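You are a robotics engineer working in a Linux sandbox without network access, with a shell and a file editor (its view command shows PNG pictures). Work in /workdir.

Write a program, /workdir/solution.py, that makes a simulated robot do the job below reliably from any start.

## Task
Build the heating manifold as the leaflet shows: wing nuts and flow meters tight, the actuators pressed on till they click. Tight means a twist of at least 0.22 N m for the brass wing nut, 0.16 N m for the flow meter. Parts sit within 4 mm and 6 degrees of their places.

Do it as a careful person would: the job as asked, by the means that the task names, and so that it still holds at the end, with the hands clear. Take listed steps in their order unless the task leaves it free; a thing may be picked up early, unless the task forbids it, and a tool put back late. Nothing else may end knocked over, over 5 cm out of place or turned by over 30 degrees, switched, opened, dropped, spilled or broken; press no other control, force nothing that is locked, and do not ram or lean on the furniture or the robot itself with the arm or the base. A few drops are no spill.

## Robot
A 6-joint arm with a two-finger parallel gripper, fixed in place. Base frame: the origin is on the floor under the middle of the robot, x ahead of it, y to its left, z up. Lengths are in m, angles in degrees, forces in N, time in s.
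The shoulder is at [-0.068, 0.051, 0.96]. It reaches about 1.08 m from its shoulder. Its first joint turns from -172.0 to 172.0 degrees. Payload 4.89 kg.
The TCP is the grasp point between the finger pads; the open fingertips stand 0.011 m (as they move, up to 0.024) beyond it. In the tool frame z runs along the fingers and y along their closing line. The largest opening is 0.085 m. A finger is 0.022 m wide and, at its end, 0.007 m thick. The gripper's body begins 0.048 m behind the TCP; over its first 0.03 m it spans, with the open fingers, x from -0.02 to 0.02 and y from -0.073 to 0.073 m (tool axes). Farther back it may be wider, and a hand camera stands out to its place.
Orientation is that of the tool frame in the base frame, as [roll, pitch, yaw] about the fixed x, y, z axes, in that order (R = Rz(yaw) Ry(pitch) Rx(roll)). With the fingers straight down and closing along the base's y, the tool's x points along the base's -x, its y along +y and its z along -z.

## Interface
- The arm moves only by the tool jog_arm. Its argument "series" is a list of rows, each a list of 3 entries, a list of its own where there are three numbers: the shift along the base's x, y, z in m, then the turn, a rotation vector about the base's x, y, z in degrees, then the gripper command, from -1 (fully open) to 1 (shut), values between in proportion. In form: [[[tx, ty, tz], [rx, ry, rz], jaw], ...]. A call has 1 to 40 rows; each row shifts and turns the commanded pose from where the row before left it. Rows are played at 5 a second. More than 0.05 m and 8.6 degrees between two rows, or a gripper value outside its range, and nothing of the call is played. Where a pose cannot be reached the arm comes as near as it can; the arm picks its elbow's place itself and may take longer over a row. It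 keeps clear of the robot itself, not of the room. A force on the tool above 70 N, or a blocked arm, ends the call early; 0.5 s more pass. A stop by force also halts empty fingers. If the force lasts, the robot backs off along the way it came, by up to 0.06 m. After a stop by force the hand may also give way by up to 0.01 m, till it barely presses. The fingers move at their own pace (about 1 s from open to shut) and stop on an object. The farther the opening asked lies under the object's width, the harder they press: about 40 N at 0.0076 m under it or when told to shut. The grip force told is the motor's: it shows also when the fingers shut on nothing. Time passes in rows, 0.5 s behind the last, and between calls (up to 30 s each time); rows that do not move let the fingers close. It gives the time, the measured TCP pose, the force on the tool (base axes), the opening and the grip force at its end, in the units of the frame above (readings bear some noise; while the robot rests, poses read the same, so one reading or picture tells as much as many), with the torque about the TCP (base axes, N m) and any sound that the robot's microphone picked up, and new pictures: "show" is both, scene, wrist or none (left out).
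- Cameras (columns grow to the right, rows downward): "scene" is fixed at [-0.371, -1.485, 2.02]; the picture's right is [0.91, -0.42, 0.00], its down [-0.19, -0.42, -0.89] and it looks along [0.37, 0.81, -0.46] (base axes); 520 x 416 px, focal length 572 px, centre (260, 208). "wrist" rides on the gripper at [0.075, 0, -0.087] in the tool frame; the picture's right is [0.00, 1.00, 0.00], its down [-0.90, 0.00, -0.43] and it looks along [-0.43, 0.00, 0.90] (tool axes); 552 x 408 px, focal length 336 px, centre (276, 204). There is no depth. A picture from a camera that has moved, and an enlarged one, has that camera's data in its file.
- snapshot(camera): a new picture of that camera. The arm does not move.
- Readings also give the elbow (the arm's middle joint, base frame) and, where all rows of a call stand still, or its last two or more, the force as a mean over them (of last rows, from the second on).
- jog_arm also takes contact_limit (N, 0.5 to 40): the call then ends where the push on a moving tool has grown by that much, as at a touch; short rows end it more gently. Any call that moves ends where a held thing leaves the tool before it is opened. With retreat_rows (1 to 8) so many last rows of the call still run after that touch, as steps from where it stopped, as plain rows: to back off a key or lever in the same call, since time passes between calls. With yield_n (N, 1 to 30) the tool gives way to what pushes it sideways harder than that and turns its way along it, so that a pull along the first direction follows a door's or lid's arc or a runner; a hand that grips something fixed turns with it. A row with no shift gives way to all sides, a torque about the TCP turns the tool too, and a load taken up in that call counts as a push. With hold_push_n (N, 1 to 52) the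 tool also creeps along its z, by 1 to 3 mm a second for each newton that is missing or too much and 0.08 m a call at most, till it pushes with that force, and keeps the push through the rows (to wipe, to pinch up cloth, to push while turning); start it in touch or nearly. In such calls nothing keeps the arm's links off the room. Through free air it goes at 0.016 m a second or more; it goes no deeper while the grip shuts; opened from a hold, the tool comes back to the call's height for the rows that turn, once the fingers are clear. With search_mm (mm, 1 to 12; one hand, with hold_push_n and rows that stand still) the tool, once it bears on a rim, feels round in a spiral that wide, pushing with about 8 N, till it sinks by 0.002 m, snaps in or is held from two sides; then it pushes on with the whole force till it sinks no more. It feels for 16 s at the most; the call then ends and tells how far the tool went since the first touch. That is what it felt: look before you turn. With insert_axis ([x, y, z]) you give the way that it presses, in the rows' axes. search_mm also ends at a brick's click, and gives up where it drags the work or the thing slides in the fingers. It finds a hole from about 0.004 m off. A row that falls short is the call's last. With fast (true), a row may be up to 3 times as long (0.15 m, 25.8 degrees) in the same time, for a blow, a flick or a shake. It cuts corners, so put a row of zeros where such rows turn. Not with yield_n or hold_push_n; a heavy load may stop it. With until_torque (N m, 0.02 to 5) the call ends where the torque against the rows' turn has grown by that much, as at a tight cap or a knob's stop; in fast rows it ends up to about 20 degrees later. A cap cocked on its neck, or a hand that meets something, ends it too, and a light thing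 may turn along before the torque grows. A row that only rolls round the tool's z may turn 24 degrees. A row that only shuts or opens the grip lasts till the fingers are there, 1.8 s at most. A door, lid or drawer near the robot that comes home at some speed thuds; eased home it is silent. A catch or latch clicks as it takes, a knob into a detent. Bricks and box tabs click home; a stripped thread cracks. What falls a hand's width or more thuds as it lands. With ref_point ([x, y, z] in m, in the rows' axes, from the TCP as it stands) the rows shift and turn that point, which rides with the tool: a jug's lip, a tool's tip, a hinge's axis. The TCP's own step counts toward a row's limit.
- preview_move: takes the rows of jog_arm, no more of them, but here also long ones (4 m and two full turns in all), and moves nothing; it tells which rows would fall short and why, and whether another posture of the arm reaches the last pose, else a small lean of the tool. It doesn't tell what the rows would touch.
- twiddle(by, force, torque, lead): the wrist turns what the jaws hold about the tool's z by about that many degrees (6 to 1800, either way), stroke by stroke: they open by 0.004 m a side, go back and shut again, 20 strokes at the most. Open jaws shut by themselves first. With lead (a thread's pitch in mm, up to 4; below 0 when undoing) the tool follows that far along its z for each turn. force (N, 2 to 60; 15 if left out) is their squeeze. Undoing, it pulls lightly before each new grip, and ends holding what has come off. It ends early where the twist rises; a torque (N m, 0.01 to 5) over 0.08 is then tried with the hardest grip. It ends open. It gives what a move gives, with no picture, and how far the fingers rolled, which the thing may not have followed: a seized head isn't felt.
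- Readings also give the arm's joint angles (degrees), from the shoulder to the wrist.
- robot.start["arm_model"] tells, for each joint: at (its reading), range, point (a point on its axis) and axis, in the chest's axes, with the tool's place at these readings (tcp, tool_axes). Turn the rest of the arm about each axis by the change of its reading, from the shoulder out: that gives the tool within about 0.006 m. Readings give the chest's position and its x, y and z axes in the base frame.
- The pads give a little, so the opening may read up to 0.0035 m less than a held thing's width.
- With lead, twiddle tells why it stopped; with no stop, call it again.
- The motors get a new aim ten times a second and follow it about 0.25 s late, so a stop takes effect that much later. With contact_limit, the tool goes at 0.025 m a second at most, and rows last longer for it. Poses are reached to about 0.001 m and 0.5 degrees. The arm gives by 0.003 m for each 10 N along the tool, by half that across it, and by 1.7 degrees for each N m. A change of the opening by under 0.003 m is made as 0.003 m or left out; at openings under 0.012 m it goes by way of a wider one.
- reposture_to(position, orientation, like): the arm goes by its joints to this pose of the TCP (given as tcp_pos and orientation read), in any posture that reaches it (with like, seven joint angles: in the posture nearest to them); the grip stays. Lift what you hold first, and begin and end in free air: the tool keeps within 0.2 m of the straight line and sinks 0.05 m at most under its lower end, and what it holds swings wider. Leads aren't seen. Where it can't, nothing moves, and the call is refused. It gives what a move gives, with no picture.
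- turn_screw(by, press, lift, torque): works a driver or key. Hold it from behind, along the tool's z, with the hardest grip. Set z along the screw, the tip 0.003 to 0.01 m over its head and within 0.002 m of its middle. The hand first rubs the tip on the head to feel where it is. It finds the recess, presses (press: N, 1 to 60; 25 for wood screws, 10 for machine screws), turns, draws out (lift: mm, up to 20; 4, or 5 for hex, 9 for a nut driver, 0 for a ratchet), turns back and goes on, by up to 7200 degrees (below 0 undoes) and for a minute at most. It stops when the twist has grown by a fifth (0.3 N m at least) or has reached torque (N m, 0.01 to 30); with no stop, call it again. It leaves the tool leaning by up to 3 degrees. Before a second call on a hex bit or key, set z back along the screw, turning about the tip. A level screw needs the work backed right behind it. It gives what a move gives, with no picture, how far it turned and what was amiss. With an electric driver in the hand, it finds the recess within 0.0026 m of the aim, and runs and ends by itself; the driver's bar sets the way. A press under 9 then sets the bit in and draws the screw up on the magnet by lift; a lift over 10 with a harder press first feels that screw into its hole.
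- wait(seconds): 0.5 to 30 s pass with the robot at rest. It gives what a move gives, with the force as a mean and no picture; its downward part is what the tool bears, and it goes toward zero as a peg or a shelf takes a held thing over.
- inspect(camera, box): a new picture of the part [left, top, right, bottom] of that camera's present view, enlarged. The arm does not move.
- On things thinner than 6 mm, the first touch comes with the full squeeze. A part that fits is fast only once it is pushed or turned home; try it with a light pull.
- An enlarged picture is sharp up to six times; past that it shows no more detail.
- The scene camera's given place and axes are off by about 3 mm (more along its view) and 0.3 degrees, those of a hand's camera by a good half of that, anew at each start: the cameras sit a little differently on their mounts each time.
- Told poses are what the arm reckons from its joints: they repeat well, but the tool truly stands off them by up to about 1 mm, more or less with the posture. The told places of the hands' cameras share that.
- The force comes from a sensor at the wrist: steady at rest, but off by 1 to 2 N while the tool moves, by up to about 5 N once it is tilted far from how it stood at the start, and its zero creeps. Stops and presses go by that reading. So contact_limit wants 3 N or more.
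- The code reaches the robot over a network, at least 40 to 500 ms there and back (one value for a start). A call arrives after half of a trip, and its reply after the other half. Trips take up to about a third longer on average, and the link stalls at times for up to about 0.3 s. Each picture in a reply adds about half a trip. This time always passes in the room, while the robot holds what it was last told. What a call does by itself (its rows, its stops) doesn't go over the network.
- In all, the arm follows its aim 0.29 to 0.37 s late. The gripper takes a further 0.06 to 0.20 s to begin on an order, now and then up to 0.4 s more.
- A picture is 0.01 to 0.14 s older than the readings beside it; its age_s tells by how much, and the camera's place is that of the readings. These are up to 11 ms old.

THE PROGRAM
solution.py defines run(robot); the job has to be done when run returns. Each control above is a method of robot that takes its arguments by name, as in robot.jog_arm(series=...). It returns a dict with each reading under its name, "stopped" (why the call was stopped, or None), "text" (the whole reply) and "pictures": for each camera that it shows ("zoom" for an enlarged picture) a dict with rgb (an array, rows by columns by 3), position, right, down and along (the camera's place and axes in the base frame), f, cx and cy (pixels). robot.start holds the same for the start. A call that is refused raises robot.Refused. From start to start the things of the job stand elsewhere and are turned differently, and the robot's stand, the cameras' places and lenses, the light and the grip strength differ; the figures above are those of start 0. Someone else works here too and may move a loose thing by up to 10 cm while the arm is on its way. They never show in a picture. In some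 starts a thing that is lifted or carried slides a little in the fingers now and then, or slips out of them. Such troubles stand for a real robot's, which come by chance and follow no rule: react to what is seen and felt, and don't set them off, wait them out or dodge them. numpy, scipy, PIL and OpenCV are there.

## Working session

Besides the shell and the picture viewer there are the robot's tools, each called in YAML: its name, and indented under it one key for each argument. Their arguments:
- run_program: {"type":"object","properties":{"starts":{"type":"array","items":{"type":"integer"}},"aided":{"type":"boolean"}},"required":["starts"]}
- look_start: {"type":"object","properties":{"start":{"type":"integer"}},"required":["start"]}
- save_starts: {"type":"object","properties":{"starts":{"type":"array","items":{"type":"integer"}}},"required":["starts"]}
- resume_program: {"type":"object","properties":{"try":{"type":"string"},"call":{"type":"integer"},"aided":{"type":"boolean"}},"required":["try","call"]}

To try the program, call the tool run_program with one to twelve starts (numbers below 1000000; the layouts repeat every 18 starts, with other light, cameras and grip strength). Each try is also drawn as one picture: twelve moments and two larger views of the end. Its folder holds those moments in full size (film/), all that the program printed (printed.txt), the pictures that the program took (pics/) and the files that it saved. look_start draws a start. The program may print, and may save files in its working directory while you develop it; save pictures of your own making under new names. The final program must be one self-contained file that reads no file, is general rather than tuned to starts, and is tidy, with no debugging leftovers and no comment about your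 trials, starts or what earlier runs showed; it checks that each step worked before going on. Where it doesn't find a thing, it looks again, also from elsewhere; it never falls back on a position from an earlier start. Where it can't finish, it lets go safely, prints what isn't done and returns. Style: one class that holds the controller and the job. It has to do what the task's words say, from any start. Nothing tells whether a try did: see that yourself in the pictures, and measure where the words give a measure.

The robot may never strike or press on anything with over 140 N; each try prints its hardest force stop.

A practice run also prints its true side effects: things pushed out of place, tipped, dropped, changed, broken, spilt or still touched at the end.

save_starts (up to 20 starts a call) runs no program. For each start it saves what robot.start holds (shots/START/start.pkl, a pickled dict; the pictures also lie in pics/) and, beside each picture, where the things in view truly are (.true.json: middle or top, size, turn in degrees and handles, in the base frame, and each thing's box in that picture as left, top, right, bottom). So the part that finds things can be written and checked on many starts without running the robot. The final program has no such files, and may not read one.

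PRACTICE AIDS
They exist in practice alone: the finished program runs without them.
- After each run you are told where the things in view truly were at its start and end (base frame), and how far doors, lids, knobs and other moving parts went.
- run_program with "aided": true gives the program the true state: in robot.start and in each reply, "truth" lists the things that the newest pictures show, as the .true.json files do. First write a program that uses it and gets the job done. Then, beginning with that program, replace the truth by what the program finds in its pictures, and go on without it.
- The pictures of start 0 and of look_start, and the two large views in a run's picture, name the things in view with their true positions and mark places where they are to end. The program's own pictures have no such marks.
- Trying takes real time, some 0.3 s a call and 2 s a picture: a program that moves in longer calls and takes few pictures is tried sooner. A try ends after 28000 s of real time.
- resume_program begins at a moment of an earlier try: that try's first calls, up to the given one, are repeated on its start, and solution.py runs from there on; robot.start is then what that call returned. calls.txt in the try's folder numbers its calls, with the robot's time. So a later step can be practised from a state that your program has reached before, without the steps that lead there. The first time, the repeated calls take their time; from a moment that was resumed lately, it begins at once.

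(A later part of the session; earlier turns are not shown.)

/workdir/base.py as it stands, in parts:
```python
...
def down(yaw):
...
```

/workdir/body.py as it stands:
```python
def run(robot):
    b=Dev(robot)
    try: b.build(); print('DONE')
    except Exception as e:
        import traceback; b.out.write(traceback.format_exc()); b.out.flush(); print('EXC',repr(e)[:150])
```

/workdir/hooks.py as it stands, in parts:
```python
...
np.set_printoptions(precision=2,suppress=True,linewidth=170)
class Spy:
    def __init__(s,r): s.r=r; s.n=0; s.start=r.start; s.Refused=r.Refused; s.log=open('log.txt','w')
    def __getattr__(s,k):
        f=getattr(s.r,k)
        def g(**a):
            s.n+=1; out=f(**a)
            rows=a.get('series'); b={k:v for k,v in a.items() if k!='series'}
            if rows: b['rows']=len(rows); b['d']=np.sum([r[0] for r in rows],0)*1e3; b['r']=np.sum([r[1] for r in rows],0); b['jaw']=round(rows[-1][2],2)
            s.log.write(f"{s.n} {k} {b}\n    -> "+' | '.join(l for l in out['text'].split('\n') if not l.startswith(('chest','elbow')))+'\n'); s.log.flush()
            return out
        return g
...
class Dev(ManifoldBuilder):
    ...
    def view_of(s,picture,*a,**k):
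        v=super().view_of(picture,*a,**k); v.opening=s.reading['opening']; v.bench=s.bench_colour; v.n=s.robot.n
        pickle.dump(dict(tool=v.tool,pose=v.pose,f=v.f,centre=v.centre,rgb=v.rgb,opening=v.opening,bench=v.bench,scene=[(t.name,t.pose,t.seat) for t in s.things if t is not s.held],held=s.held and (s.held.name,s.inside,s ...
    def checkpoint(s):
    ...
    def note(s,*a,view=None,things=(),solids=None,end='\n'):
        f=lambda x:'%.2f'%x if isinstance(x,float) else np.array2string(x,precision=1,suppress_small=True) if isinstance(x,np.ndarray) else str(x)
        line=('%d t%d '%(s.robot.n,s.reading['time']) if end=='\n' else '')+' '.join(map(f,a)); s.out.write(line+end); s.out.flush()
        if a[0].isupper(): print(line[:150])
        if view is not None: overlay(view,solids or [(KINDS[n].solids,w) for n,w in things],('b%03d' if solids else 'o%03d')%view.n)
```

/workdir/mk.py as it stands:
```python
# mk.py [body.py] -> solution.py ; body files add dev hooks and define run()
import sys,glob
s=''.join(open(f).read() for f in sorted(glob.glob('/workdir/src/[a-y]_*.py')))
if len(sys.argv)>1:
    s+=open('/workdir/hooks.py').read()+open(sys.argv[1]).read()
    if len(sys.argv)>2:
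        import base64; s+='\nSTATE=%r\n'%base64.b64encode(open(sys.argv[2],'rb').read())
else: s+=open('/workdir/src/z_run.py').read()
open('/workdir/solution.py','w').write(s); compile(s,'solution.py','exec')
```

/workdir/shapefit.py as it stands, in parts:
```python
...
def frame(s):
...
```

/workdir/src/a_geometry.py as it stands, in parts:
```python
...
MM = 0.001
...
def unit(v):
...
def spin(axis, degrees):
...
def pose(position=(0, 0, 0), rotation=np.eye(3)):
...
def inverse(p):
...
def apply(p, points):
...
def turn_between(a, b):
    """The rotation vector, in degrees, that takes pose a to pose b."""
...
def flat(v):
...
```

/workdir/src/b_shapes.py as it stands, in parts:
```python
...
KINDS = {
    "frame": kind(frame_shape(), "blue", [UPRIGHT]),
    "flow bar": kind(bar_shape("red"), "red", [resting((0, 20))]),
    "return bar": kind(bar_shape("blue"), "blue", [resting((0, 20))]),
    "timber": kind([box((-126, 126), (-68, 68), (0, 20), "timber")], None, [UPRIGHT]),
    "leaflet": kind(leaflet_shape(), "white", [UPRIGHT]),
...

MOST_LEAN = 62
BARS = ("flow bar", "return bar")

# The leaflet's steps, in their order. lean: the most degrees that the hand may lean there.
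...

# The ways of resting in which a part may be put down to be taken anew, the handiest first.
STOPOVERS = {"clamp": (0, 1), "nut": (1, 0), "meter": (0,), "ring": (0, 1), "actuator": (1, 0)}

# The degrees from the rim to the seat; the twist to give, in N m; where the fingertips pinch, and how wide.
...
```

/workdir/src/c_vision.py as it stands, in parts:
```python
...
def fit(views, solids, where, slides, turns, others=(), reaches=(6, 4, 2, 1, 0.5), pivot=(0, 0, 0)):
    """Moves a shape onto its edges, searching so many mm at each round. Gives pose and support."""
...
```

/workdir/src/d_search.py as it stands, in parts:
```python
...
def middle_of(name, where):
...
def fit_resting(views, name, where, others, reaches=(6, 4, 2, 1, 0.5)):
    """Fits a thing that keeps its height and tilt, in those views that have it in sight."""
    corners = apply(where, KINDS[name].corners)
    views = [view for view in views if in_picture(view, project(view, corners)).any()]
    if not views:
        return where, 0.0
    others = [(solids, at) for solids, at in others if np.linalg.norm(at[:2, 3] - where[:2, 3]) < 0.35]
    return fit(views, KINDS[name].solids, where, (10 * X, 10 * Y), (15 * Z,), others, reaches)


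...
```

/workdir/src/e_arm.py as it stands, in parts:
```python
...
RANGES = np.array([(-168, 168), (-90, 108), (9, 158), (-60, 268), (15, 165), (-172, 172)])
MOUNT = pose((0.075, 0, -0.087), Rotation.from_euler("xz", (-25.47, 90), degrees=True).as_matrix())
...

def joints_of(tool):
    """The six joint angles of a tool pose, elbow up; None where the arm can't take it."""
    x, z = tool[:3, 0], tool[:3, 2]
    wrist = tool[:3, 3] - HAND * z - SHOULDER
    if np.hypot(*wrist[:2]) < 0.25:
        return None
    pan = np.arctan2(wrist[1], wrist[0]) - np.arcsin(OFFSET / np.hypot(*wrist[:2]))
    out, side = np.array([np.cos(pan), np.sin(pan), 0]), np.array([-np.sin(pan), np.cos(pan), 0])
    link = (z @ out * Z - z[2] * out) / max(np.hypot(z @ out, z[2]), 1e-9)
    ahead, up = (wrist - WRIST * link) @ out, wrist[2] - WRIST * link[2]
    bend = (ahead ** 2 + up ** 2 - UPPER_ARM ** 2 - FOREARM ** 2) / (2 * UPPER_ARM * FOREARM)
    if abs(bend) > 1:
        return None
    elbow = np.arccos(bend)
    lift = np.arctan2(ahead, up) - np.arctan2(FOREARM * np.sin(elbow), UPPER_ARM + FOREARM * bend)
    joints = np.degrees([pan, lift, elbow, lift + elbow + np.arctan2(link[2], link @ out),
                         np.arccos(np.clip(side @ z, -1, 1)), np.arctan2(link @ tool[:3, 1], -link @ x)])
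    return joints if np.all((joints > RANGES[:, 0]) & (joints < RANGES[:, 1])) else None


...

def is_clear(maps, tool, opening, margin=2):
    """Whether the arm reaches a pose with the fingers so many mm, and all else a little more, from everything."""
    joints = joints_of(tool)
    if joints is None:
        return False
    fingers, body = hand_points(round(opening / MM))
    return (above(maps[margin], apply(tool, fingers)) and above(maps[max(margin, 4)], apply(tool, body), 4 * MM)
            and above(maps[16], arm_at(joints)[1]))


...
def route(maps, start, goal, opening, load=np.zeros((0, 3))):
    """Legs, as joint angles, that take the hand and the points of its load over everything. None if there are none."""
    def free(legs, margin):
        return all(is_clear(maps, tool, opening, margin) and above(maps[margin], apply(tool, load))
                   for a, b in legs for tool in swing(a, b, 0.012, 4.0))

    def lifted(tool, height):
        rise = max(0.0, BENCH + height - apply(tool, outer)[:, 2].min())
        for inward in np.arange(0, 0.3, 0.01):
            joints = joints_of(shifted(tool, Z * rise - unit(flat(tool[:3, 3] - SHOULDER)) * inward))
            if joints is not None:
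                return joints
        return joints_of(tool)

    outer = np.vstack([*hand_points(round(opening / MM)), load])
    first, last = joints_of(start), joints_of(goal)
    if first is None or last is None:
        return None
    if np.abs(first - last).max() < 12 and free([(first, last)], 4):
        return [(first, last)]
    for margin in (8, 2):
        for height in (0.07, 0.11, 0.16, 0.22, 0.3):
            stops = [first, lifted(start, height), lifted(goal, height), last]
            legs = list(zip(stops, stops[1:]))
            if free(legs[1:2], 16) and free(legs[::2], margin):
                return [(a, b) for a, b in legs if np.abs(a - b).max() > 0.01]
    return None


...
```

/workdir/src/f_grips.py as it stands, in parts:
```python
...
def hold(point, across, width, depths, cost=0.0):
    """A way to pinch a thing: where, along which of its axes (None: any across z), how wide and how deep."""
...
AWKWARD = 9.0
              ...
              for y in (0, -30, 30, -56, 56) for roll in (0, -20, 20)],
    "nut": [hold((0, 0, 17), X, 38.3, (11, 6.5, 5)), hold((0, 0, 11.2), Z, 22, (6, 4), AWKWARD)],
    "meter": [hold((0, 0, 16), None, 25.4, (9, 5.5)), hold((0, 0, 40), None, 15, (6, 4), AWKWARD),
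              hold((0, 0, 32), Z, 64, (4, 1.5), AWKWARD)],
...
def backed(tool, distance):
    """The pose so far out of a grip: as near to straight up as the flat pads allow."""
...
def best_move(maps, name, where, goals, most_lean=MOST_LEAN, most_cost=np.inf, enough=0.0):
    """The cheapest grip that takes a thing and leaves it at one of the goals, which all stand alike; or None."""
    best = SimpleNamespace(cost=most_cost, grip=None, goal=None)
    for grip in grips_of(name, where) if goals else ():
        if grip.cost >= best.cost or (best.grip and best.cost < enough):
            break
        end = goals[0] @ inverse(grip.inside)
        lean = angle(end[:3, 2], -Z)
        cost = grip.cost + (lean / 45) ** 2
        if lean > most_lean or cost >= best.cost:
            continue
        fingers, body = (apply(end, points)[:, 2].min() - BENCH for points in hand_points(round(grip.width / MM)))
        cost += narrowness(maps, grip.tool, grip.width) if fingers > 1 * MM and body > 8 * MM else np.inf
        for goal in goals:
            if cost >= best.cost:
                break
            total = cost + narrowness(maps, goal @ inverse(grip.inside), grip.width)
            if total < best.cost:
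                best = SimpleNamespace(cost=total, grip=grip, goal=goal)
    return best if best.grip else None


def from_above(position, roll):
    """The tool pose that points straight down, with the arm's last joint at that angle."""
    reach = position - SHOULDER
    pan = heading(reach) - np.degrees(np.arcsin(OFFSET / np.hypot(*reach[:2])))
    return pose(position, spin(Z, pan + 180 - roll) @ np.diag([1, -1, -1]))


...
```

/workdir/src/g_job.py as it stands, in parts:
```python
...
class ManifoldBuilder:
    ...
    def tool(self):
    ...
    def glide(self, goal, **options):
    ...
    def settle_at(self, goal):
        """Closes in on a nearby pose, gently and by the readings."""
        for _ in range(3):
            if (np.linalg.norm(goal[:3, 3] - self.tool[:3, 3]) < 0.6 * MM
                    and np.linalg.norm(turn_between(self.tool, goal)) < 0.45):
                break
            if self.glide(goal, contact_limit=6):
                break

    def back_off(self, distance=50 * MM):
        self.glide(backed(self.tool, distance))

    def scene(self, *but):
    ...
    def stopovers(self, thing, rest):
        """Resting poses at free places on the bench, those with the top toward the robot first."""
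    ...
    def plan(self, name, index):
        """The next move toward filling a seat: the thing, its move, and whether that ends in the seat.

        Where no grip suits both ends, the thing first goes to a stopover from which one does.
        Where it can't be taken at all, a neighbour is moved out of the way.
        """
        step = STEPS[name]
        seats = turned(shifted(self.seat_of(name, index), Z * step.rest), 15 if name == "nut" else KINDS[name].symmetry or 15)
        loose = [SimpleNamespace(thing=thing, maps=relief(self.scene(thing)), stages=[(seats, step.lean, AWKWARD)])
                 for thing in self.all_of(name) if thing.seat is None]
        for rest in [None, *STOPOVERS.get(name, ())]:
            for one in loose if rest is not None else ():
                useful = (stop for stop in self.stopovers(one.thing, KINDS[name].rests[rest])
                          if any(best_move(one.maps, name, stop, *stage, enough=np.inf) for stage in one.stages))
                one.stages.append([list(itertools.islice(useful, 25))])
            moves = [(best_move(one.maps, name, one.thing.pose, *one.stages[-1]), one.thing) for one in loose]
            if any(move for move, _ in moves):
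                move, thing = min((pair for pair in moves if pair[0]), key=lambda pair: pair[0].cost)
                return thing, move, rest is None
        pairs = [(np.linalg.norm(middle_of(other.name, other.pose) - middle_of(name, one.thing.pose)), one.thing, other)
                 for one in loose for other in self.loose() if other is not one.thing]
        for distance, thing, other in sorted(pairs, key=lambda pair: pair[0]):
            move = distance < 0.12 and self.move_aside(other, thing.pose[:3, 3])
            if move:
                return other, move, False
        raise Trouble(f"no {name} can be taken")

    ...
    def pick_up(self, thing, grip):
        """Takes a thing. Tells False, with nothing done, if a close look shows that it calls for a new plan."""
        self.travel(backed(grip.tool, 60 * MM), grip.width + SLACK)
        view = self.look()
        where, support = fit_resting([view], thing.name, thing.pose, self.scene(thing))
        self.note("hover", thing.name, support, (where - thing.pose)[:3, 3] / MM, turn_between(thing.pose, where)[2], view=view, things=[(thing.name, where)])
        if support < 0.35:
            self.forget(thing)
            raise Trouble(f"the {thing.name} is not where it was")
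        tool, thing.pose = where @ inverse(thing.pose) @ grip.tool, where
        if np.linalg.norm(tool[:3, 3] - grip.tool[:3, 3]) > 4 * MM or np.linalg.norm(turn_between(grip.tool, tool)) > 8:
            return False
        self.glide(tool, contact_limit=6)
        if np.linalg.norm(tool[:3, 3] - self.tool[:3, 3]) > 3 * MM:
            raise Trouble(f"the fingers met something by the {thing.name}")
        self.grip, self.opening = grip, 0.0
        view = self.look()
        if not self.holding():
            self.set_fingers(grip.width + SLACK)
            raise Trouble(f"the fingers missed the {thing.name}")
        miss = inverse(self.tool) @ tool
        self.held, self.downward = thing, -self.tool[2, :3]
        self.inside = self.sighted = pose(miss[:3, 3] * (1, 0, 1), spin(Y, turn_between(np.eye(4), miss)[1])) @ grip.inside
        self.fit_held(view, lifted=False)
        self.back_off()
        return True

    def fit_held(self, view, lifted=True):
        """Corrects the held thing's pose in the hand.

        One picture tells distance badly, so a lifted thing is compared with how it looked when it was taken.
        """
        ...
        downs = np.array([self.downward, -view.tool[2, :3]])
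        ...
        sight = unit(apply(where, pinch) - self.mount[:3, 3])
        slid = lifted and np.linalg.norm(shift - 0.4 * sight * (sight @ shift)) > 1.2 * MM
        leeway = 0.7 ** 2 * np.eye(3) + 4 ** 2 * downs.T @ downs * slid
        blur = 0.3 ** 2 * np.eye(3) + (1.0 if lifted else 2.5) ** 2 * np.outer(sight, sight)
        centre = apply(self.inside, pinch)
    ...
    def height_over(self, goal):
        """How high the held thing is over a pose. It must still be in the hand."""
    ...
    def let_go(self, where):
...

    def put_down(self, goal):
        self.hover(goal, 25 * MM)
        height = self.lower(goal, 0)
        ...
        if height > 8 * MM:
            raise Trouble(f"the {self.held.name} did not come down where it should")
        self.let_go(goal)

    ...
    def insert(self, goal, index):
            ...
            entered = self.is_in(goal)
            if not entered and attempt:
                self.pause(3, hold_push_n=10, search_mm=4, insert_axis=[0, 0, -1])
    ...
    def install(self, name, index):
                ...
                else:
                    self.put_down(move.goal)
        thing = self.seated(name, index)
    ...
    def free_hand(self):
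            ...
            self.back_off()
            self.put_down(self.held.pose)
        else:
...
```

```bash
cd /workdir && cp -r src /tmp/src_022 && python3 - <<'E'
import re
def sub(f,a,b,n=1):
    s=open(f).read(); assert s.count(a)>=1,(f,a); open(f,'w').write(s.replace(a,b) if n==0 else s.replace(a,b,n))
B,D,E,F,G=('src/%s.py'%n for n in ('b_shapes','d_search','e_arm','f_grips','g_job'))
# rolled nut
sub(B,'''MOST_LEAN = 62
''','''MOST_LEAN = 62
NUT_ROLL = 20  # A lying nut may roll so many degrees, till a wing tip meets the bench.
''')
sub(B,'''# The ways of resting in which a part may be put down to be taken anew, the handiest first.
STOPOVERS = {"clamp": (0, 1), "nut": (1, 0), "meter": (0,), "ring": (0, 1), "actuator": (1, 0)}
''','''# How a part may be put down to be taken anew, the handiest first: its way of resting,
# and the degrees by which it is still tipped when the fingers let it drop into that.
STOPOVERS = {"clamp": ((0, 0), (1, 0)), "nut": ((1, 0), (1, 31), (0, 0)), "meter": ((0, 0),),
             "ring": ((0, 0), (1, 0)), "actuator": ((1, 0), (0, 0))}
''')
sub(D,'''    return fit(views, KINDS[name].solids, where, (10 * X, 10 * Y), (15 * Z,), others, reaches)
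''','''    starts, axis = [where], where[:3, 2]
    if name == "nut" and abs(axis[2]) < 0.3:
        starts = [pose(where[:3, 3], np.c_[np.cross(Z, axis), Z, axis] @ spin(Z, roll)) for roll in (0, -NUT_ROLL, NUT_ROLL)]
    fits = [fit(views, KINDS[name].solids, start, (10 * X, 10 * Y), (15 * Z,), others, reaches) for start in starts]
    return max(fits, key=lambda found: found[1] + 0.03 * (found is fits[0]))
''')
sub(F,'''hold((0, 0, 11.2), Z, 22, (6, 4), AWKWARD)],
''','''hold((0, 0, 11.2), Z, 22, (6, 4), AWKWARD),
            *(hold(spin(Z, roll) @ (0, -4.8, 16), spin(Z, roll) @ X, 37, (2.5,), 2.0) for roll in (-NUT_ROLL, NUT_ROLL))],
''')
sub(F,'''        cost = grip.cost + (lean / 45) ** 2
''','''        cost = grip.cost + (lean / 45) ** 2 + 2 * (1 + end[2, :3] @ unit(-MOUNT[:3, 3]))
''')
sub(F,'''    """The cheapest grip that takes a thing and leaves it at one of the goals, which all stand alike; or None."""
''','''    """The cheapest grip that takes a thing and leaves it at one of the goals, which all stand alike; or None.

    At the goal the hand should lean little and the camera should look down.
    """
''')
sub(F,'''def from_above(''','''def tipping(name, where, degrees):
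    """The change that tips an upright thing over the rim of its foot, back toward how it lies at a pose."""
    side = unit(flat(where[2, :3]) + 1e-9 * Y)
    rim = -side * KINDS[name].corners[:, 1].max()
    return pose(rim, spin(np.cross(side, Z), degrees)) @ pose(-rim)


def from_above(''')
# reach
sub(E,'''def joints_of(tool):
    """The six joint angles of a tool pose, elbow up; None where the arm can't take it."""''','''def joints_of(tool, leeway=0):
    """The six joint angles of a tool pose, elbow up; None where they exceed their ranges by more than the leeway."""''')
sub(E,'''    if abs(bend) > 1:
        return None
    elbow = np.arccos(bend)
''','''    elbow = np.arccos(np.clip(bend, -1, 1))
''')
sub(E,"np.all((joints > RANGES[:, 0]) & (joints < RANGES[:, 1]))","np.all((joints > RANGES[:, 0] - leeway) & (joints < RANGES[:, 1] + leeway))")
sub(E,'''        return joints_of(tool)

    outer''','''        return joints_of(tool, 10)

    outer''')
sub(E,"first, last = joints_of(start), joints_of(goal)","first, last = joints_of(start, 10), joints_of(goal)")
sub(E,'''    joints = joints_of(tool)
    if joints is None:
        return False
    fingers''','''    joints = joints_of(tool, leeway)
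    if joints is None:
        return False
    fingers''')
sub(E,"def is_clear(maps, tool, opening, margin=2):","def is_clear(maps, tool, opening, margin=2, leeway=0):")
sub(E,"all(is_clear(maps, tool, opening, margin) and","all(is_clear(maps, tool, opening, margin, 10) and")
sub(G,'''        self.glide(backed(self.tool, distance))
''','''        """Draws the hand up, as far as the arm reaches."""
        goals = [backed(self.tool, share * distance) for share in (1, 0.8, 0.6, 0.4, 0.2)]
        self.glide(next((goal for goal in goals if joints_of(goal, 3) is not None), self.tool))
''')
sub(G,"        for _ in range(3):\n            if (np.linalg.norm(goal","        for _ in range(2):\n            if (np.linalg.norm(goal")
sub(G,'''        slid = lifted and np.linalg.norm(shift - 0.4 * sight * (sight @ shift)) > 1.2 * MM
''','''        slid = lifted and np.linalg.norm(np.cross(shift, sight)) > 1.0 * MM
''')
sub(G,"(1.0 if lifted else 2.5) ** 2 * np.outer(sight, sight)","5 ** 2 * np.outer(sight, sight)")
sub(G,"if not entered and attempt:","if not entered and self.height_over(goal) > -2.5 * MM:")
sub(G,'''        for rest in [None, *STOPOVERS.get(name, ())]:
            for one in loose if rest is not None else ():
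                useful = (stop for stop in self.stopovers(one.thing, KINDS[name].rests[rest])
                          if any(best_move(one.maps, name, stop, *stage, enough=np.inf) for stage in one.stages))
                one.stages.append([list(itertools.islice(useful, 25))])
            moves = [(best_move(one.maps, name, one.thing.pose, *one.stages[-1]), one.thing) for one in loose]
            if any(move for move, _ in moves):
                move, thing = min((pair for pair in moves if pair[0]), key=lambda pair: pair[0].cost)
                return thing, move, rest is None
''','''        for rest, tipped in [(None, 0), *STOPOVERS.get(name, ())]:
            for one in loose if rest is not None else ():
                useful = (stop @ tipping(name, one.thing.pose, tipped) for stop in self.stopovers(one.thing, KINDS[name].rests[rest])
                          if any(best_move(one.maps, name, stop, *stage, enough=np.inf) for stage in one.stages))
                one.stages.append([list(itertools.islice(useful, 25))])
            moves = [(best_move(one.maps, name, one.thing.pose, *one.stages[-1]), one.thing) for one in loose]
            if any(move for move, _ in moves):
                move, thing = min((pair for pair in moves if pair[0]), key=lambda pair: pair[0].cost)
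                move.rest = move.goal @ inverse(tipping(name, thing.pose, tipped))
                return thing, move, rest is None
''')
sub(F,"best = SimpleNamespace(cost=total, grip=grip, goal=goal)","best = SimpleNamespace(cost=total, grip=grip, goal=goal, rest=goal)")
sub(G,'''    def put_down(self, goal):
''','''    def put_down(self, goal, rest):
        """Lets the held thing go at a goal on the bench, from which it comes to a rest."""
''')
sub(G,'''should")
        self.let_go(goal)''','''should")
        self.let_go(rest)''')
sub(G,"self.put_down(move.goal)","self.put_down(move.goal, move.rest)",0)
sub(G,"self.put_down(self.held.pose)","self.put_down(self.held.pose, self.held.pose)")
sub(G,'''        if np.linalg.norm(tool[:3, 3] - grip.tool[:3, 3]) > 4 * MM or np.linalg.norm(turn_between(grip.tool, tool)) > 8:''','''        if np.linalg.norm(tool[:3, 3] - grip.tool[:3, 3]) > 4 * MM or np.linalg.norm(turn_between(grip.tool, tool)) > 10:''')
# hooks: truth
sub('hooks.py',"held=s.held and","truth=s.reading.get('truth'),held=s.held and")
sub('hooks.py','''        if view is not None: overlay''','''        if view is not None and s.reading.get('truth'):
            items=things or [('frame',s.frame.pose)]
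            if things and s.held: items=[(s.held.name,view.tool@s.inside)]
            for n,w in items:
                c=apply(w,KINDS[n].corners); c=(c.min(0)+c.max(0))/2 if 'bar' not in n else None
                c=middle_of(n,w)
                d=[np.array(q['centre'])-c for q in s.reading['truth'] if NAMES.get(q['name'])==n]
                if d: s.out.write('      truth-est %s %s\\n'%(n,(min(d,key=np.linalg.norm)*1e3).round(1)))
        if view is not None: overlay''')
sub('hooks.py',"class Spy:","NAMES={'manifold frame':'frame','flow bar':'flow bar','return bar':'return bar','bar clamp':'clamp','lock ring':'ring','brass wing nut':'nut','flow meter':'meter','valve actuator':'actuator'}\nclass Spy:")
E
cat tplan2.py; cat dev.py | head -30
```

```text
from dev import *
import time
exec(open('src/g_job.py').read())
for st in map(int,sys.argv[1:]):
    W=pickle.load(open(f'/tmp/world{st}.pkl','rb')); b=ManifoldBuilder(SimpleNamespace(start={})); t0=time.time()
    for n,w in W: b.add(n,w)
    b.frame=b.things[0]; b.area=ConvexHull([t.pose[:2,3] for t in b.things if t.name!='carton']).equations; out=[]
    for th in b.shut_in():
        m=b.move_aside(th,b.frame.pose[:3,3]); out.append('ASIDE:'+th.name+('%d/%d'%(angle(m.grip.tool[:3,2],-Z),m.grip.width*1e3) if m else 'FAIL'))
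        if m: th.pose=m.goal
    for name,step in STEPS.items():
        for k in range(min(len(step.places),len(b.all_of(name)))):
            L=[]
            for it in range(6):
                try: th,m,final=b.plan(name,k)
                except Trouble as e: L.append('FAIL'); break
                L.append(('' if th.name==name else th.name[0].upper())+('' if final else 'M%d/'%angle(m.goal[:3,2],Z))+'%d'%angle(m.grip.tool[:3,2],-Z)+('!' if narrowness(relief(b.scene(th)),m.grip.tool,m.grip.width)>1 else '')+('' if m.grip.width==HOLDS[th.name][0].width else '[%d]'%(m.grip.width*1e3)))
                th.pose=m.goal
                if final:
                    th.seat=k
                    th.pose=shifted(m.goal,-Z*step.rest); break
            out.append(name[0]+':'+','.join(L))
    print(st,'%.0fs'%(time.time()-t0),' '.join(out[:]).replace('f:0 r:0 ',''),flush=True)
import os,pickle,glob,sys
_d=os.path.dirname(os.path.abspath(__file__))
for _f in sorted(glob.glob(_d+'/src/[a-f]_*.py')): exec(compile(open(_f).read(),_f,'exec'))
np.set_printoptions(precision=4,suppress=True,linewidth=150)
if 'MOUNT' not in globals(): MOUNT=pose((0.075,0,-0.087),Rotation.from_euler('xz',(-25.47,90),degrees=True).as_matrix())
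def rundir(st): return glob.glob(f'/workdir/runs/00[56]_start{st}')[0]+'/'
def benchcol(st): return np.median(pickle.load(open(rundir(st)+'s1.pkl','rb'))[0]['rgb'][20:250].reshape(-1,3),0)
def truth(st): return pickle.load(open(rundir(st)+'truth.pkl','rb'))
def mkview(f,st,corr=np.eye(4),hand=True):
    pic,l=pickle.load(open(f if f.endswith('.pkl') else f+'.pkl','rb'))
    R=Rotation.from_matrix(np.c_[pic['right'],pic['down'],pic['along']]).as_matrix()
    told=pose(pic['position'],R)
    v=SimpleNamespace(told=told,pose=told@corr,f=pic['f'],centre=np.array([pic['cx'],pic['cy']]),size=np.array(pic['rgb'].shape[1::-1]),rgb=pic['rgb'],maps=colour_maps(pic['rgb'],benchcol(st)),hand=[])
    tool=pose(l['tcp_pos'],Rotation.from_euler('xyz',l['orientation'],degrees=True).as_matrix()); v.tool=tool
    if '/00' not in f or '/008' in f:
        Rt=R@MOUNT[:3,:3].T; v.tool=tool=pose(tool[:3,3],Rt); v.told=tool@MOUNT; v.pose=v.told@corr
    if hand: v.hand=[(hand_shape(round(l['opening']/MM))[:8],tool)]
    return v
def draw(view,items,scale=1.0,others=(),gamma=0.8):
    im=(255*(view.rgb[:,:,::-1]/255.)**gamma).astype(np.uint8)
    im=cv2.resize(im,None,fx=scale,fy=scale,interpolation=cv2.INTER_CUBIC)
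    for solids,where in items:
        P,px,n,c=outline(view,solids,where,others,count=900)
        for p in px*scale:
            im[min(int(p[1]),im.shape[0]-1),min(int(p[0]),im.shape[1]-1)]=(0,255,0)
    return im[::-1,::-1].copy()
def stack(ims,cols,name):
    rows=[ims[i:i+cols] for i in range(0,len(ims),cols)]
    out=[]
    for r in rows:
```

```bash
cd /workdir && ls /tmp/world*.pkl | wc -l; export OMP_NUM_THREADS=1 OPENBLAS_NUM_THREADS=1
sed -i 's/th.pose=m.goal$/th.pose=m.rest/; s/^    for n,w in W: b.add(n,w)/    for n,w in W: b.add(n,w@pose(rotation=spin(Z,float(os.environ.get("ROLL",0)))) if n=="nut" else w)/' tplan2.py
(timeout 550 python3 tplan2.py 0 1 2 3 4 5 6 7 8 > /tmp/p1.txt 2>&1 &  timeout 550 python3 tplan2.py 9 10 11 12 13 14 15 16 17 > /tmp/p2.txt 2>&1; wait); cat /tmp/p1.txt /tmp/p2.txt
```

```text
18
0 18s c:7 c:7 n:52 n:M30/7,7 m:45 m:37 m:M98/14,45 m:M98/29,45 r:7 r:7 r:7 r:29 a:45 a:37 a:45 a:M89/7,45
1 15s c:7 c:M0/21[21],7 n:29 n:M30/7,7 m:45 m:37 m:37 m:M98/22,45 r:7 r:7 r:7 r:7 a:45 a:45 a:29 a:38
2 14s ASIDE:meter12/25 c:7 c:M0/21[21],7 n:45 n:45 m:45 m:37 m:37 m:M98/7,37 r:7 r:7 r:7 r:7 a:45 a:45 a:45 a:29
3 22s c:7 c:7 n:45 n:M30/7,7 m:45 m:45 m:M98/7,45 m:M98/14,45 r:7 r:7 r:7 r:14 a:45 a:45 a:M89/7,45 a:M89/7,45
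4 13s ASIDE:ring0/28 c:7 c:7 n:29 n:M89/7[22],45 m:45 m:37 m:45 m:45 r:7 r:7 r:7 r:14 a:45 a:37 a:29 a:M89/7,37
5 17s ASIDE:meter7/25 c:7 c:7 n:29 n:29 m:45 m:45 m:37 m:M98/7,45 r:7 r:7 r:7 r:7 a:45 a:31 a:35 a:M89/0,45
6 11s ASIDE:meter7/25 c:7 c:7 n:45 n:29 m:45 m:37 m:45 m:37 r:7 r:7 r:7 r:22 a:45 a:29 a:45 a:35
7 15s c:7 c:7 n:45 n:29 m:45 m:37 m:45 m:M98/0!,45 r:7 r:7 r:7 r:7 a:45 a:45 a:29 a:35
8 25s c:7 c:7 n:52 n:M89/0,45 m:45 m:M98/7,45 m:M98/0!,45 m:M98/7,45 r:7 r:7 r:7 r:7 a:29 a:31 a:31 a:M89/14,45
9 24s c:7 c:7 n:45 n:M89/14[22],45 m:37 m:45 m:45 m:M98/23[64],45 r:7 r:7 r:7 r:7 a:45 a:31 a:M89/14,45 a:M89/14,45
10 16s c:7 c:7 n:45 n:30 m:45 m:M98/7,45 m:M98/7!,45 r:7 r:7 r:7 r:7 a:45 a:45 a:31 a:M89/7,45
11 15s c:7 c:7 n:45 n:45 m:45 m:45 m:45 m:M98/17,45 r:7 r:7 r:7 r:7 a:45 a:31 a:35 a:M89/7,45
12 16s c:7 c:7 n:45 n:37 m:45 m:45 m:45 m:45 r:7 r:7 r:7 r:7 a:45 a:45 a:45 a:M89/7,45
13 13s c:7 c:7 n:52 n:M30/7,7 m:45 m:37 m:37 m:M98/14,45 r:7 r:7 r:7 r:14 a:45 a:45 a:45 a:48!
14 18s c:7 c:7 n:29 n:M30/7,7 m:38 m:M98/7,37 m:M98/37,37 r:7 r:7 r:7 r:0 a:29 a:29 a:31 a:M89/7,45
15 16s c:7 c:7 n:M30/7,7 n:M89/22,45 m:37 m:38 m:38 m:M98/7,45 r:7 r:7 r:7 r:22 a:37 a:45 a:29 a:45
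16 11s ASIDE:meter10/64 c:7 c:7 n:45 n:M30/7,7 m:45 m:45 m:45 m:M98/7,45 r:7 r:7 r:7 r:29 a:37 a:45 a:45 a:38
17 17s c:7 c:7 n:37 n:37 m:45 m:45 m:M98/7,45 m:M98/22,45 r:7 r:7 r:7 r:7 a:45 a:29 a:31 a:M89/7,45
```

```bash
cd /workdir && export OMP_NUM_THREADS=1 OPENBLAS_NUM_THREADS=1
sed -i 's/ + 2 \* (1 + end\[2, :3\] @ unit(-MOUNT\[:3, 3\]))/ + 3 * max(0, 0.7 - end[2, :3] @ unit(MOUNT[:3, 3]))/' src/f_grips.py; grep -n "3 \* max" src/f_grips.py
(ROLL=20 timeout 550 python3 tplan2.py 0 1 2 3 > /tmp/p1.txt 2>&1 &  ROLL=-20 timeout 550 python3 tplan2.py 10 11 12 13 > /tmp/p2.txt 2>&1; wait); cat /tmp/p1.txt /tmp/p2.txt | cut -c1-90; python3 mk.py body.py
```

```text
83:        cost = grip.cost + (lean / 45) ** 2 + 3 * max(0, 0.7 - end[2, :3] @ unit(MOUNT[:3, 3]))
0 19s c:0 c:0 n:M30/0[37],0 n:M89/7[22],45 m:45 m:37 m:M98/14,45 m:M98/29,45 r:0 r:0 r:0 r
1 14s c:0 c:M0/21[21],0 n:M31/0[37],0 n:M30/0[37],0 m:45 m:37 m:37 m:M98/22,45 r:0 r:0 r:0
2 15s ASIDE:meter9/25 c:0 c:M0/19[21],0 n:M30/0[37],0 n:M30/0[37],0 m:45 m:37 m:37 m:M98/0
3 24s c:0 c:0 n:M31/0[37],0 n:M30/0[37],0 m:45 m:45 m:M98/0,45 m:M98/14,45 r:0 r:0 r:0 r:1
10 16s ASIDE:nut7/22 c:0 c:0 n:45 n:M31/0[37],0 m:45 m:M98/0,45 m:M98/7!,45 r:0 r:0 r:0 r:
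11 17s c:0 c:0 n:M31/0[37],0 n:M30/0[37],0 m:45 m:45 m:45 m:M98/17,45 r:0 r:0 r:0 r:7 a:45
12 15s c:0 c:0 n:M31/0[37],0 n:M31/0[37],0 m:45 m:45 m:45 m:45 r:0 r:0 r:0 r:0 a:45 a:45 a
13 13s c:0 c:0 n:M30/0[37],0 n:M89/7[22],45 m:45 m:37 m:37 m:M98/14,45 r:0 r:0 r:0 r:14 a:
```

run_program:
  starts: [0,1,4,9,13,2]
  aided: true

```text
start 0: the program ran to its end; ended at 1724 s after 733 calls; force stops 0; side effects: none; picture: runs/023_start0/film.png
truly, at the start (base frame, m): manifold frame middle [0.552, 0.66, 0.785], turned -51.0 degrees; flow bar middle [0.401, 0.459, 0.78], turned -46.0 degrees; return bar middle [0.457, 0.514, 0.78], turned -46.0 degrees; bar clamp middle [0.593, 0.342, 0.75], turned 133.0 degrees; bar clamp middle [0.644, 0.246, 0.75], turned -145.0 degrees; lock ring middle [0.424, 0.863, 0.747], turned 125.0 degrees; lock ring middle [0.215, 0.605, 0.747], turned 64.0 degrees; lock ring middle [0.256, 0.643, 0.747], turned -46.0 degrees; brass wing nut middle [0.712, 0.296, 0.748], turned 146.0 degrees; flow meter middle [0.284, 0.737, 0.752], turned -113.0 degrees; valve actuator middle [0.703, 0.443, 0.761], turned -110.0 degrees; flow meter middle [0.188, 0.711, 0.752], turned 168.0 degrees; valve actuator middle [0.77, 0.334, 0.761], turned 71.0 degrees; valve actuator middle [0.861, 0.29, 0.761], turned 128.0 degrees; valve actuator middle [0.886, 0.453, 0.761], turned 37.0 degrees; timber rest middle [0.44, 0.474, 0.75], turned -46.0 degrees
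truly, at the end (base frame, m): manifold frame middle [0.551, 0.66, 0.785], turned -51.0 degrees; flow bar middle [0.575, 0.701, 0.794], turned -51.0 degrees; return bar middle [0.504, 0.646, 0.794], turned -51.0 degrees; bar clamp middle [0.466, 0.765, 0.809], turned -51.0 degrees; bar clamp middle [0.636, 0.556, 0.809], turned 128.0 degrees; lock ring middle [0.424, 0.863, 0.747], turned 125.0 degrees; lock ring middle [0.256, 0.643, 0.747], turned -46.0 degrees; brass wing nut middle [0.467, 0.765, 0.83], turned 20.0 degrees; brass wing nut middle [0.636, 0.554, 0.83], turned -61.0 degrees; flow meter middle [0.539, 0.746, 0.843], turned -36.0 degrees; valve actuator middle [0.703, 0.443, 0.761], turned -110.0 degrees; flow meter middle [0.597, 0.757, 0.754], turned 109.0 degrees; valve actuator middle [0.77, 0.334, 0.761], turned 71.0 degrees; flow meter middle [0.602, 0.668, 0.843], turned -99.0 degrees; valve actuator middle [0.861, 0.29, 0.761], turned 128.0 degrees; flow meter middle [0.57, 0.707, 0.843], turned -94.0 degrees
61 t140 TROUBLE the fingers missed the clamp
230 t605 TROUBLE the meter is not in its seat
416 t1064 TROUBLE the meter is not where it was
473 t1207 TROUBLE no meter can be taken
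480 t1223 TROUBLE no meter can be taken
563 t1387 TROUBLE no meter can be taken
650 t1559 TROUBLE no meter can be taken
733 t1723 TROUBLE no meter can be taken
EXC Trouble('no meter can be taken')

start 1: the program ran to its end; ended at 1311 s after 545 calls; force stops 0; side effects: none; picture: runs/023_start1/film.png
truly, at the start (base frame, m): manifold frame middle [0.589, 0.505, 0.785], turned -44.0 degrees; flow bar middle [0.427, 0.361, 0.78], turned -45.0 degrees; return bar middle [0.482, 0.416, 0.78], turned -45.0 degrees; bar clamp middle [0.981, 0.418, 0.75], turned 48.0 degrees; bar clamp middle [0.596, 0.132, 0.75], turned -135.0 degrees; lock ring middle [0.401, 0.884, 0.747], turned -110.0 degrees; lock ring middle [0.499, 0.75, 0.747], turned -92.0 degrees; lock ring middle [0.319, 0.632, 0.747], turned 65.0 degrees; lock ring middle [0.242, 0.627, 0.747], turned 178.0 degrees; brass wing nut middle [0.703, 0.156, 0.748], turned 64.0 degrees; brass wing nut middle [0.769, 0.508, 0.748], turned -23.0 degrees; flow meter middle [0.426, 0.787, 0.752], turned -83.0 degrees; valve actuator middle [0.629, 0.206, 0.761], turned -117.0 degrees; flow meter middle [0.277, 0.545, 0.752], turned 1.0 degrees; valve actuator middle [0.743, 0.327, 0.761], turned 44.0 degrees; flow meter middle [0.183, 0.68, 0.752], turned 49.0 degrees
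truly, at the end (base frame, m): manifold frame middle [0.589, 0.505, 0.785], turned -44.0 degrees; flow bar middle [0.608, 0.549, 0.794], turned -45.0 degrees; return bar middle [0.545, 0.485, 0.794], turned -45.0 degrees; bar clamp middle [0.685, 0.41, 0.809], turned -45.0 degrees; bar clamp middle [0.493, 0.6, 0.809], turned 136.0 degrees; lock ring middle [0.674, 0.484, 0.843], turned -67.0 degrees; lock ring middle [0.566, 0.59, 0.843], turned -133.0 degrees; lock ring middle [0.639, 0.52, 0.843], turned 23.0 degrees; lock ring middle [0.602, 0.554, 0.843], turned 137.0 degrees; brass wing nut middle [0.492, 0.599, 0.83], turned -2.0 degrees; brass wing nut middle [0.685, 0.41, 0.83], turned -74.0 degrees; flow meter middle [0.638, 0.52, 0.843], turned -121.0 degrees; valve actuator middle [0.504, 0.526, 0.838], turned 118.0 degrees; flow meter middle [0.603, 0.555, 0.843], turned -115.0 degrees; valve actuator middle [0.575, 0.456, 0.838], turned -145.0 degrees; flow meter middle [0.567, 0.59, 0.843], turned 162.0 degrees
231 t550 SEARCH [ 0.7 -2.1  0.2] stopped in row 3: it sank and bears again, or is held from two sides; the commanded pose is now the measured one
448 t1074 SEARCH [0.7 1.8 0.2] stopped in row 3: it sank and bears again, or is held from two sides; the commanded pose is now the measured one
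491 t1179 SEARCH [-1.   4.3 -0.3] stopped in row 3: it sank and bears again, or is held from two sides; the commanded pose is now the measured one
500 t1200 TROUBLE the actuator is not where it was
518 t1247 SEARCH [-0.9  5.5  0.1] stopped in row 3: it sank and bears again, or is held from two sides; the commanded pose is now the measured one
DONE

start 4: the program ran to its end; ended at 585 s after 218 calls; force stops 0; side effects: none; picture: runs/023_start4/film.png
truly, at the start (base frame, m): manifold frame middle [0.541, 0.541, 0.785], turned -45.0 degrees; flow bar middle [0.35, 0.412, 0.78], turned -45.0 degrees; return bar middle [0.405, 0.468, 0.78], turned -45.0 degrees; bar clamp middle [0.58, 0.281, 0.75], turned -30.0 degrees; bar clamp middle [0.709, 0.094, 0.75], turned -154.0 degrees; lock ring middle [0.247, 0.959, 0.747], turned -171.0 degrees; lock ring middle [0.433, 0.77, 0.747], turned 118.0 degrees; lock ring middle [0.572, 0.694, 0.747], turned 55.0 degrees; lock ring middle [0.416, 0.694, 0.747], turned -15.0 degrees; brass wing nut middle [0.755, 0.451, 0.748], turned 166.0 degrees; brass wing nut middle [0.645, 0.181, 0.748], turned 128.0 degrees; flow meter middle [0.201, 0.76, 0.752], turned -78.0 degrees; valve actuator middle [0.838, 0.517, 0.761], turned 43.0 degrees; flow meter middle [0.239, 0.678, 0.752], turned 23.0 degrees; valve actuator middle [0.805, 0.397, 0.761], turned 128.0 degrees; flow meter middle [0.128, 0.638, 0.751], turned 167.0 degrees
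truly, at the end (base frame, m): manifold frame middle [0.541, 0.541, 0.785], turned -45.0 degrees; flow bar middle [0.56, 0.586, 0.794], turned -45.0 degrees; return bar middle [0.496, 0.522, 0.794], turned -45.0 degrees; bar clamp middle [0.636, 0.447, 0.809], turned 135.0 degrees; bar clamp middle [0.444, 0.637, 0.809], turned 135.0 degrees; lock ring middle [0.247, 0.959, 0.747], turned -171.0 degrees; lock ring middle [0.572, 0.694, 0.747], turned 55.0 degrees; lock ring middle [0.697, 0.345, 0.747], turned -52.0 degrees; brass wing nut middle [0.241, 0.55, 0.747], turned -163.0 degrees; brass wing nut middle [0.446, 0.637, 0.83], turned 47.0 degrees; flow meter middle [0.201, 0.76, 0.752], turned -78.0 degrees; valve actuator middle [0.838, 0.517, 0.761], turned 43.0 degrees; flow meter middle [0.239, 0.678, 0.752], turned 23.0 degrees; valve actuator middle [0.805, 0.397, 0.761], turned 128.0 degrees; flow meter middle [0.128, 0.638, 0.751], turned 167.0 degrees; valve actuator middle [0.79, 0.276, 0.761], turned 1.0 degrees
103 t266 SEARCH [ 0.4 -1.6 -0.9] stopped in row 3: it sank and bears again, or is held from two sides; the commanded pose is now the measured one
163 t449 TROUBLE the fingers missed the nut
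191 t522 TROUBLE the nut is not where it was
200 t543 TROUBLE the nut is not where it was
209 t563 TROUBLE the nut is not where it was
218 t584 TROUBLE the nut is not where it was
EXC Trouble('the nut is not where it was')

start 9: the program ran to its end; ended at 1203 s after 578 calls; force stops 0; side effects: none; picture: runs/023_start9/film.png
truly, at the start (base frame, m): manifold frame middle [0.521, 0.588, 0.785], turned -49.0 degrees; flow bar middle [0.353, 0.433, 0.78], turned -45.0 degrees; return bar middle [0.408, 0.489, 0.78], turned -45.0 degrees; bar clamp middle [0.702, 0.295, 0.75], turned 1.0 degrees; bar clamp middle [0.534, 0.261, 0.75], turned -74.0 degrees; lock ring middle [0.197, 0.608, 0.747], turned 59.0 degrees; lock ring middle [0.129, 0.618, 0.747], turned 40.0 degrees; lock ring middle [0.093, 0.706, 0.747], turned -154.0 degrees; lock ring middle [0.394, 0.831, 0.747], turned -46.0 degrees; brass wing nut middle [0.759, 0.203, 0.748], turned 0.0 degrees; brass wing nut middle [0.877, 0.532, 0.748], turned -157.0 degrees; valve actuator middle [0.698, 0.093, 0.761], turned -129.0 degrees; flow meter middle [0.295, 0.679, 0.752], turned -163.0 degrees; valve actuator middle [0.764, 0.576, 0.761], turned 111.0 degrees; flow meter middle [0.19, 0.714, 0.752], turned 22.0 degrees; valve actuator middle [0.616, 0.357, 0.761], turned 133.0 degrees
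truly, at the end (base frame, m): manifold frame middle [0.521, 0.588, 0.785], turned -49.0 degrees; flow bar middle [0.545, 0.63, 0.794], turned -49.0 degrees; return bar middle [0.475, 0.572, 0.794], turned -49.0 degrees; bar clamp middle [0.433, 0.692, 0.809], turned 130.0 degrees; bar clamp middle [0.609, 0.486, 0.809], turned 131.0 degrees; lock ring middle [0.197, 0.608, 0.747], turned 59.0 degrees; lock ring middle [0.129, 0.618, 0.747], turned 40.0 degrees; lock ring middle [0.093, 0.706, 0.747], turned -154.0 degrees; lock ring middle [0.394, 0.831, 0.747], turned -46.0 degrees; brass wing nut middle [0.433, 0.69, 0.83], turned 54.0 degrees; brass wing nut middle [0.878, 0.52, 0.748], turned -120.0 degrees; valve actuator middle [0.698, 0.093, 0.761], turned -129.0 degrees; flow meter middle [0.295, 0.679, 0.752], turned -163.0 degrees; valve actuator middle [0.764, 0.576, 0.761], turned 111.0 degrees; flow meter middle [0.19, 0.714, 0.752], turned 22.0 degrees; valve actuator middle [0.616, 0.357, 0.761], turned 133.0 degrees
165 t327 SEARCH [ 0.   0.5 -1.4] stopped in row 3: it sank and bears again, or is held from two sides; the commanded pose is now the measured one
226 t505 TROUBLE the nut has left the hand
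312 t677 TROUBLE the fingers missed the nut
402 t854 TROUBLE the fingers missed the nut
492 t1035 TROUBLE the fingers missed the nut
578 t1202 TROUBLE the fingers missed the nut
EXC Trouble('the fingers missed the nut')

start 13: the program ran to its end; ended at 1316 s after 526 calls; force stops 0; side effects: mf head1 is still touched; picture: runs/023_start13/film.png
truly, at the start (base frame, m): manifold frame middle [0.456, 0.564, 0.785], turned 137.0 degrees; flow bar middle [0.323, 0.373, 0.78], turned -42.0 degrees; return bar middle [0.375, 0.431, 0.78], turned -42.0 degrees; bar clamp middle [0.639, 0.294, 0.75], turned -139.0 degrees; bar clamp middle [0.608, 0.206, 0.75], turned 34.0 degrees; brass wing nut middle [0.705, 0.117, 0.748], turned 90.0 degrees; brass wing nut middle [0.85, 0.302, 0.748], turned 109.0 degrees; valve actuator middle [0.756, 0.368, 0.761], turned -147.0 degrees; valve actuator middle [0.752, 0.223, 0.761], turned -92.0 degrees; valve actuator middle [0.815, 0.457, 0.761], turned -71.0 degrees; valve actuator middle [0.626, 0.404, 0.761], turned 19.0 degrees
truly, at the end (base frame, m): manifold frame middle [0.456, 0.564, 0.785], turned 137.0 degrees; flow bar middle [0.437, 0.519, 0.794], turned 137.0 degrees; return bar middle [0.5, 0.584, 0.794], turned 137.0 degrees; bar clamp middle [0.555, 0.471, 0.809], turned -44.0 degrees; bar clamp middle [0.358, 0.657, 0.809], turned -43.0 degrees; lock ring middle [0.408, 0.548, 0.843], turned 91.0 degrees; lock ring middle [0.48, 0.479, 0.843], turned -121.0 degrees; lock ring middle [0.371, 0.583, 0.843], turned -119.0 degrees; lock ring middle [0.443, 0.514, 0.843], turned 25.0 degrees; brass wing nut middle [0.555, 0.472, 0.83], turned 153.0 degrees; flow meter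 middle [0.37, 0.582, 0.843], turned 121.0 degrees; valve actuator middle [0.542, 0.545, 0.838], turned -70.0 degrees; flow meter middle [0.407, 0.548, 0.843], turned -128.0 degrees; valve actuator middle [0.466, 0.619, 1.116], turned 121.0 degrees; flow meter middle [0.443, 0.514, 0.843], turned 74.0 degrees; valve actuator middle [0.506, 0.579, 0.838], turned 126.0 degrees
95 t230 SEARCH [ 0.5 -0.3 -1.7] None
342 t868 TROUBLE the meter is not where it was
458 t1136 SEARCH [-0.5  3.3 -1.3] stopped in row 3: it sank and bears again, or is held from two sides; the commanded pose is now the measured one
479 t1183 SEARCH [-0.1 -3.3  0.7] stopped in row 3: it sank and bears again, or is held from two sides; the commanded pose is now the measured one
496 t1232 SEARCH [-0.5  0.4  8.1] None
496 t1232 AGAIN actuator
504 t1257 SEARCH [ 0.6 -0.2  7.4] None
504 t1257 AGAIN actuator
512 t1283 SEARCH [-0.1  0.5  7. ] None
512 t1283 AGAIN actuator
520 t1308 SEARCH [-0.4  0.4  7.1] None
520 t1308 AGAIN actuator
521 t1309 TROUBLE the actuator did not go into its seat
523 t1311 TROUBLE there is no clear way
524 t1312 TROUBLE there is no clear way
525 t1314 TROUBLE there is no clear way
526 t1315 TROUBLE there is no clear way
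EXC Trouble('there is no clear way')

start 2: the program ran to its end; ended at 1440 s after 589 calls; force stops 0; side effects: none; picture: runs/023_start2/film.png
truly, at the start (base frame, m): manifold frame middle [0.565, 0.611, 0.785], turned -45.0 degrees; flow bar middle [0.386, 0.478, 0.78], turned -48.0 degrees; return bar middle [0.443, 0.53, 0.78], turned -48.0 degrees; bar clamp middle [0.908, 0.532, 0.75], turned 19.0 degrees; bar clamp middle [0.703, 0.301, 0.75], turned -46.0 degrees; lock ring middle [0.128, 0.723, 0.747], turned 84.0 degrees; lock ring middle [0.11, 0.792, 0.747], turned -76.0 degrees; lock ring middle [0.627, 0.733, 0.747], turned -112.0 degrees; lock ring middle [0.193, 0.765, 0.747], turned -122.0 degrees; brass wing nut middle [0.608, 0.29, 0.748], turned -62.0 degrees; brass wing nut middle [0.537, 0.304, 0.748], turned 2.0 degrees; flow meter middle [0.255, 0.715, 0.752], turned -177.0 degrees; valve actuator middle [0.791, 0.254, 0.761], turned 35.0 degrees; flow meter middle [0.515, 0.843, 0.752], turned -30.0 degrees; valve actuator middle [0.685, 0.191, 0.761], turned -56.0 degrees; flow meter middle [0.169, 0.906, 0.752], turned 31.0 degrees
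truly, at the end (base frame, m): manifold frame middle [0.565, 0.61, 0.785], turned -45.0 degrees; flow bar middle [0.584, 0.654, 0.794], turned -45.0 degrees; return bar middle [0.52, 0.591, 0.794], turned -45.0 degrees; bar clamp middle [0.659, 0.515, 0.809], turned -45.0 degrees; bar clamp middle [0.468, 0.706, 0.809], turned 134.0 degrees; lock ring middle [0.578, 0.659, 0.843], turned 44.0 degrees; lock ring middle [0.613, 0.623, 0.843], turned -113.0 degrees; lock ring middle [0.649, 0.589, 0.843], turned -157.0 degrees; lock ring middle [0.543, 0.694, 0.843], turned -165.0 degrees; brass wing nut middle [0.66, 0.514, 0.83], turned -12.0 degrees; brass wing nut middle [0.47, 0.706, 0.83], turned 62.0 degrees; flow meter middle [0.613, 0.624, 0.843], turned -122.0 degrees; valve actuator middle [0.585, 0.526, 0.838], turned -106.0 degrees; flow meter middle [0.543, 0.695, 0.843], turned 152.0 degrees; valve actuator middle [0.514, 0.597, 0.838], turned -60.0 degrees; flow meter middle [0.649, 0.588, 0.843], turned -65.0 degrees
238 t583 SEARCH [-0.4  0.1 -1.9] stopped in row 3: it sank and bears again, or is held from two sides; the commanded pose is now the measured one
279 t691 SEARCH [ 0.9 -4.2  0.5] stopped in row 3: it sank and bears again, or is held from two sides; the commanded pose is now the measured one
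326 t812 SEARCH [0.1 2.8 1.2] stopped in row 3: it sank and bears again, or is held from two sides; the commanded pose is now the measured one
383 t949 TROUBLE the meter is not where it was
454 t1132 SEARCH [ 3.4 -1.2 -0.9] None
467 t1166 SEARCH [-0.4 -0.1  0.1] stopped in row 3: it sank and bears again, or is held from two sides; the commanded pose is now the measured one
492 t1227 SEARCH [0.3 2.  0.2] stopped in row 3: it sank and bears again, or is held from two sides; the commanded pose is now the measured one
523 t1294 SEARCH [-1.1  2.6 -0.5] stopped in row 3: it sank and bears again, or is held from two sides; the commanded pose is now the measured one
548 t1345 TROUBLE the actuator is not where it was
DONE
```

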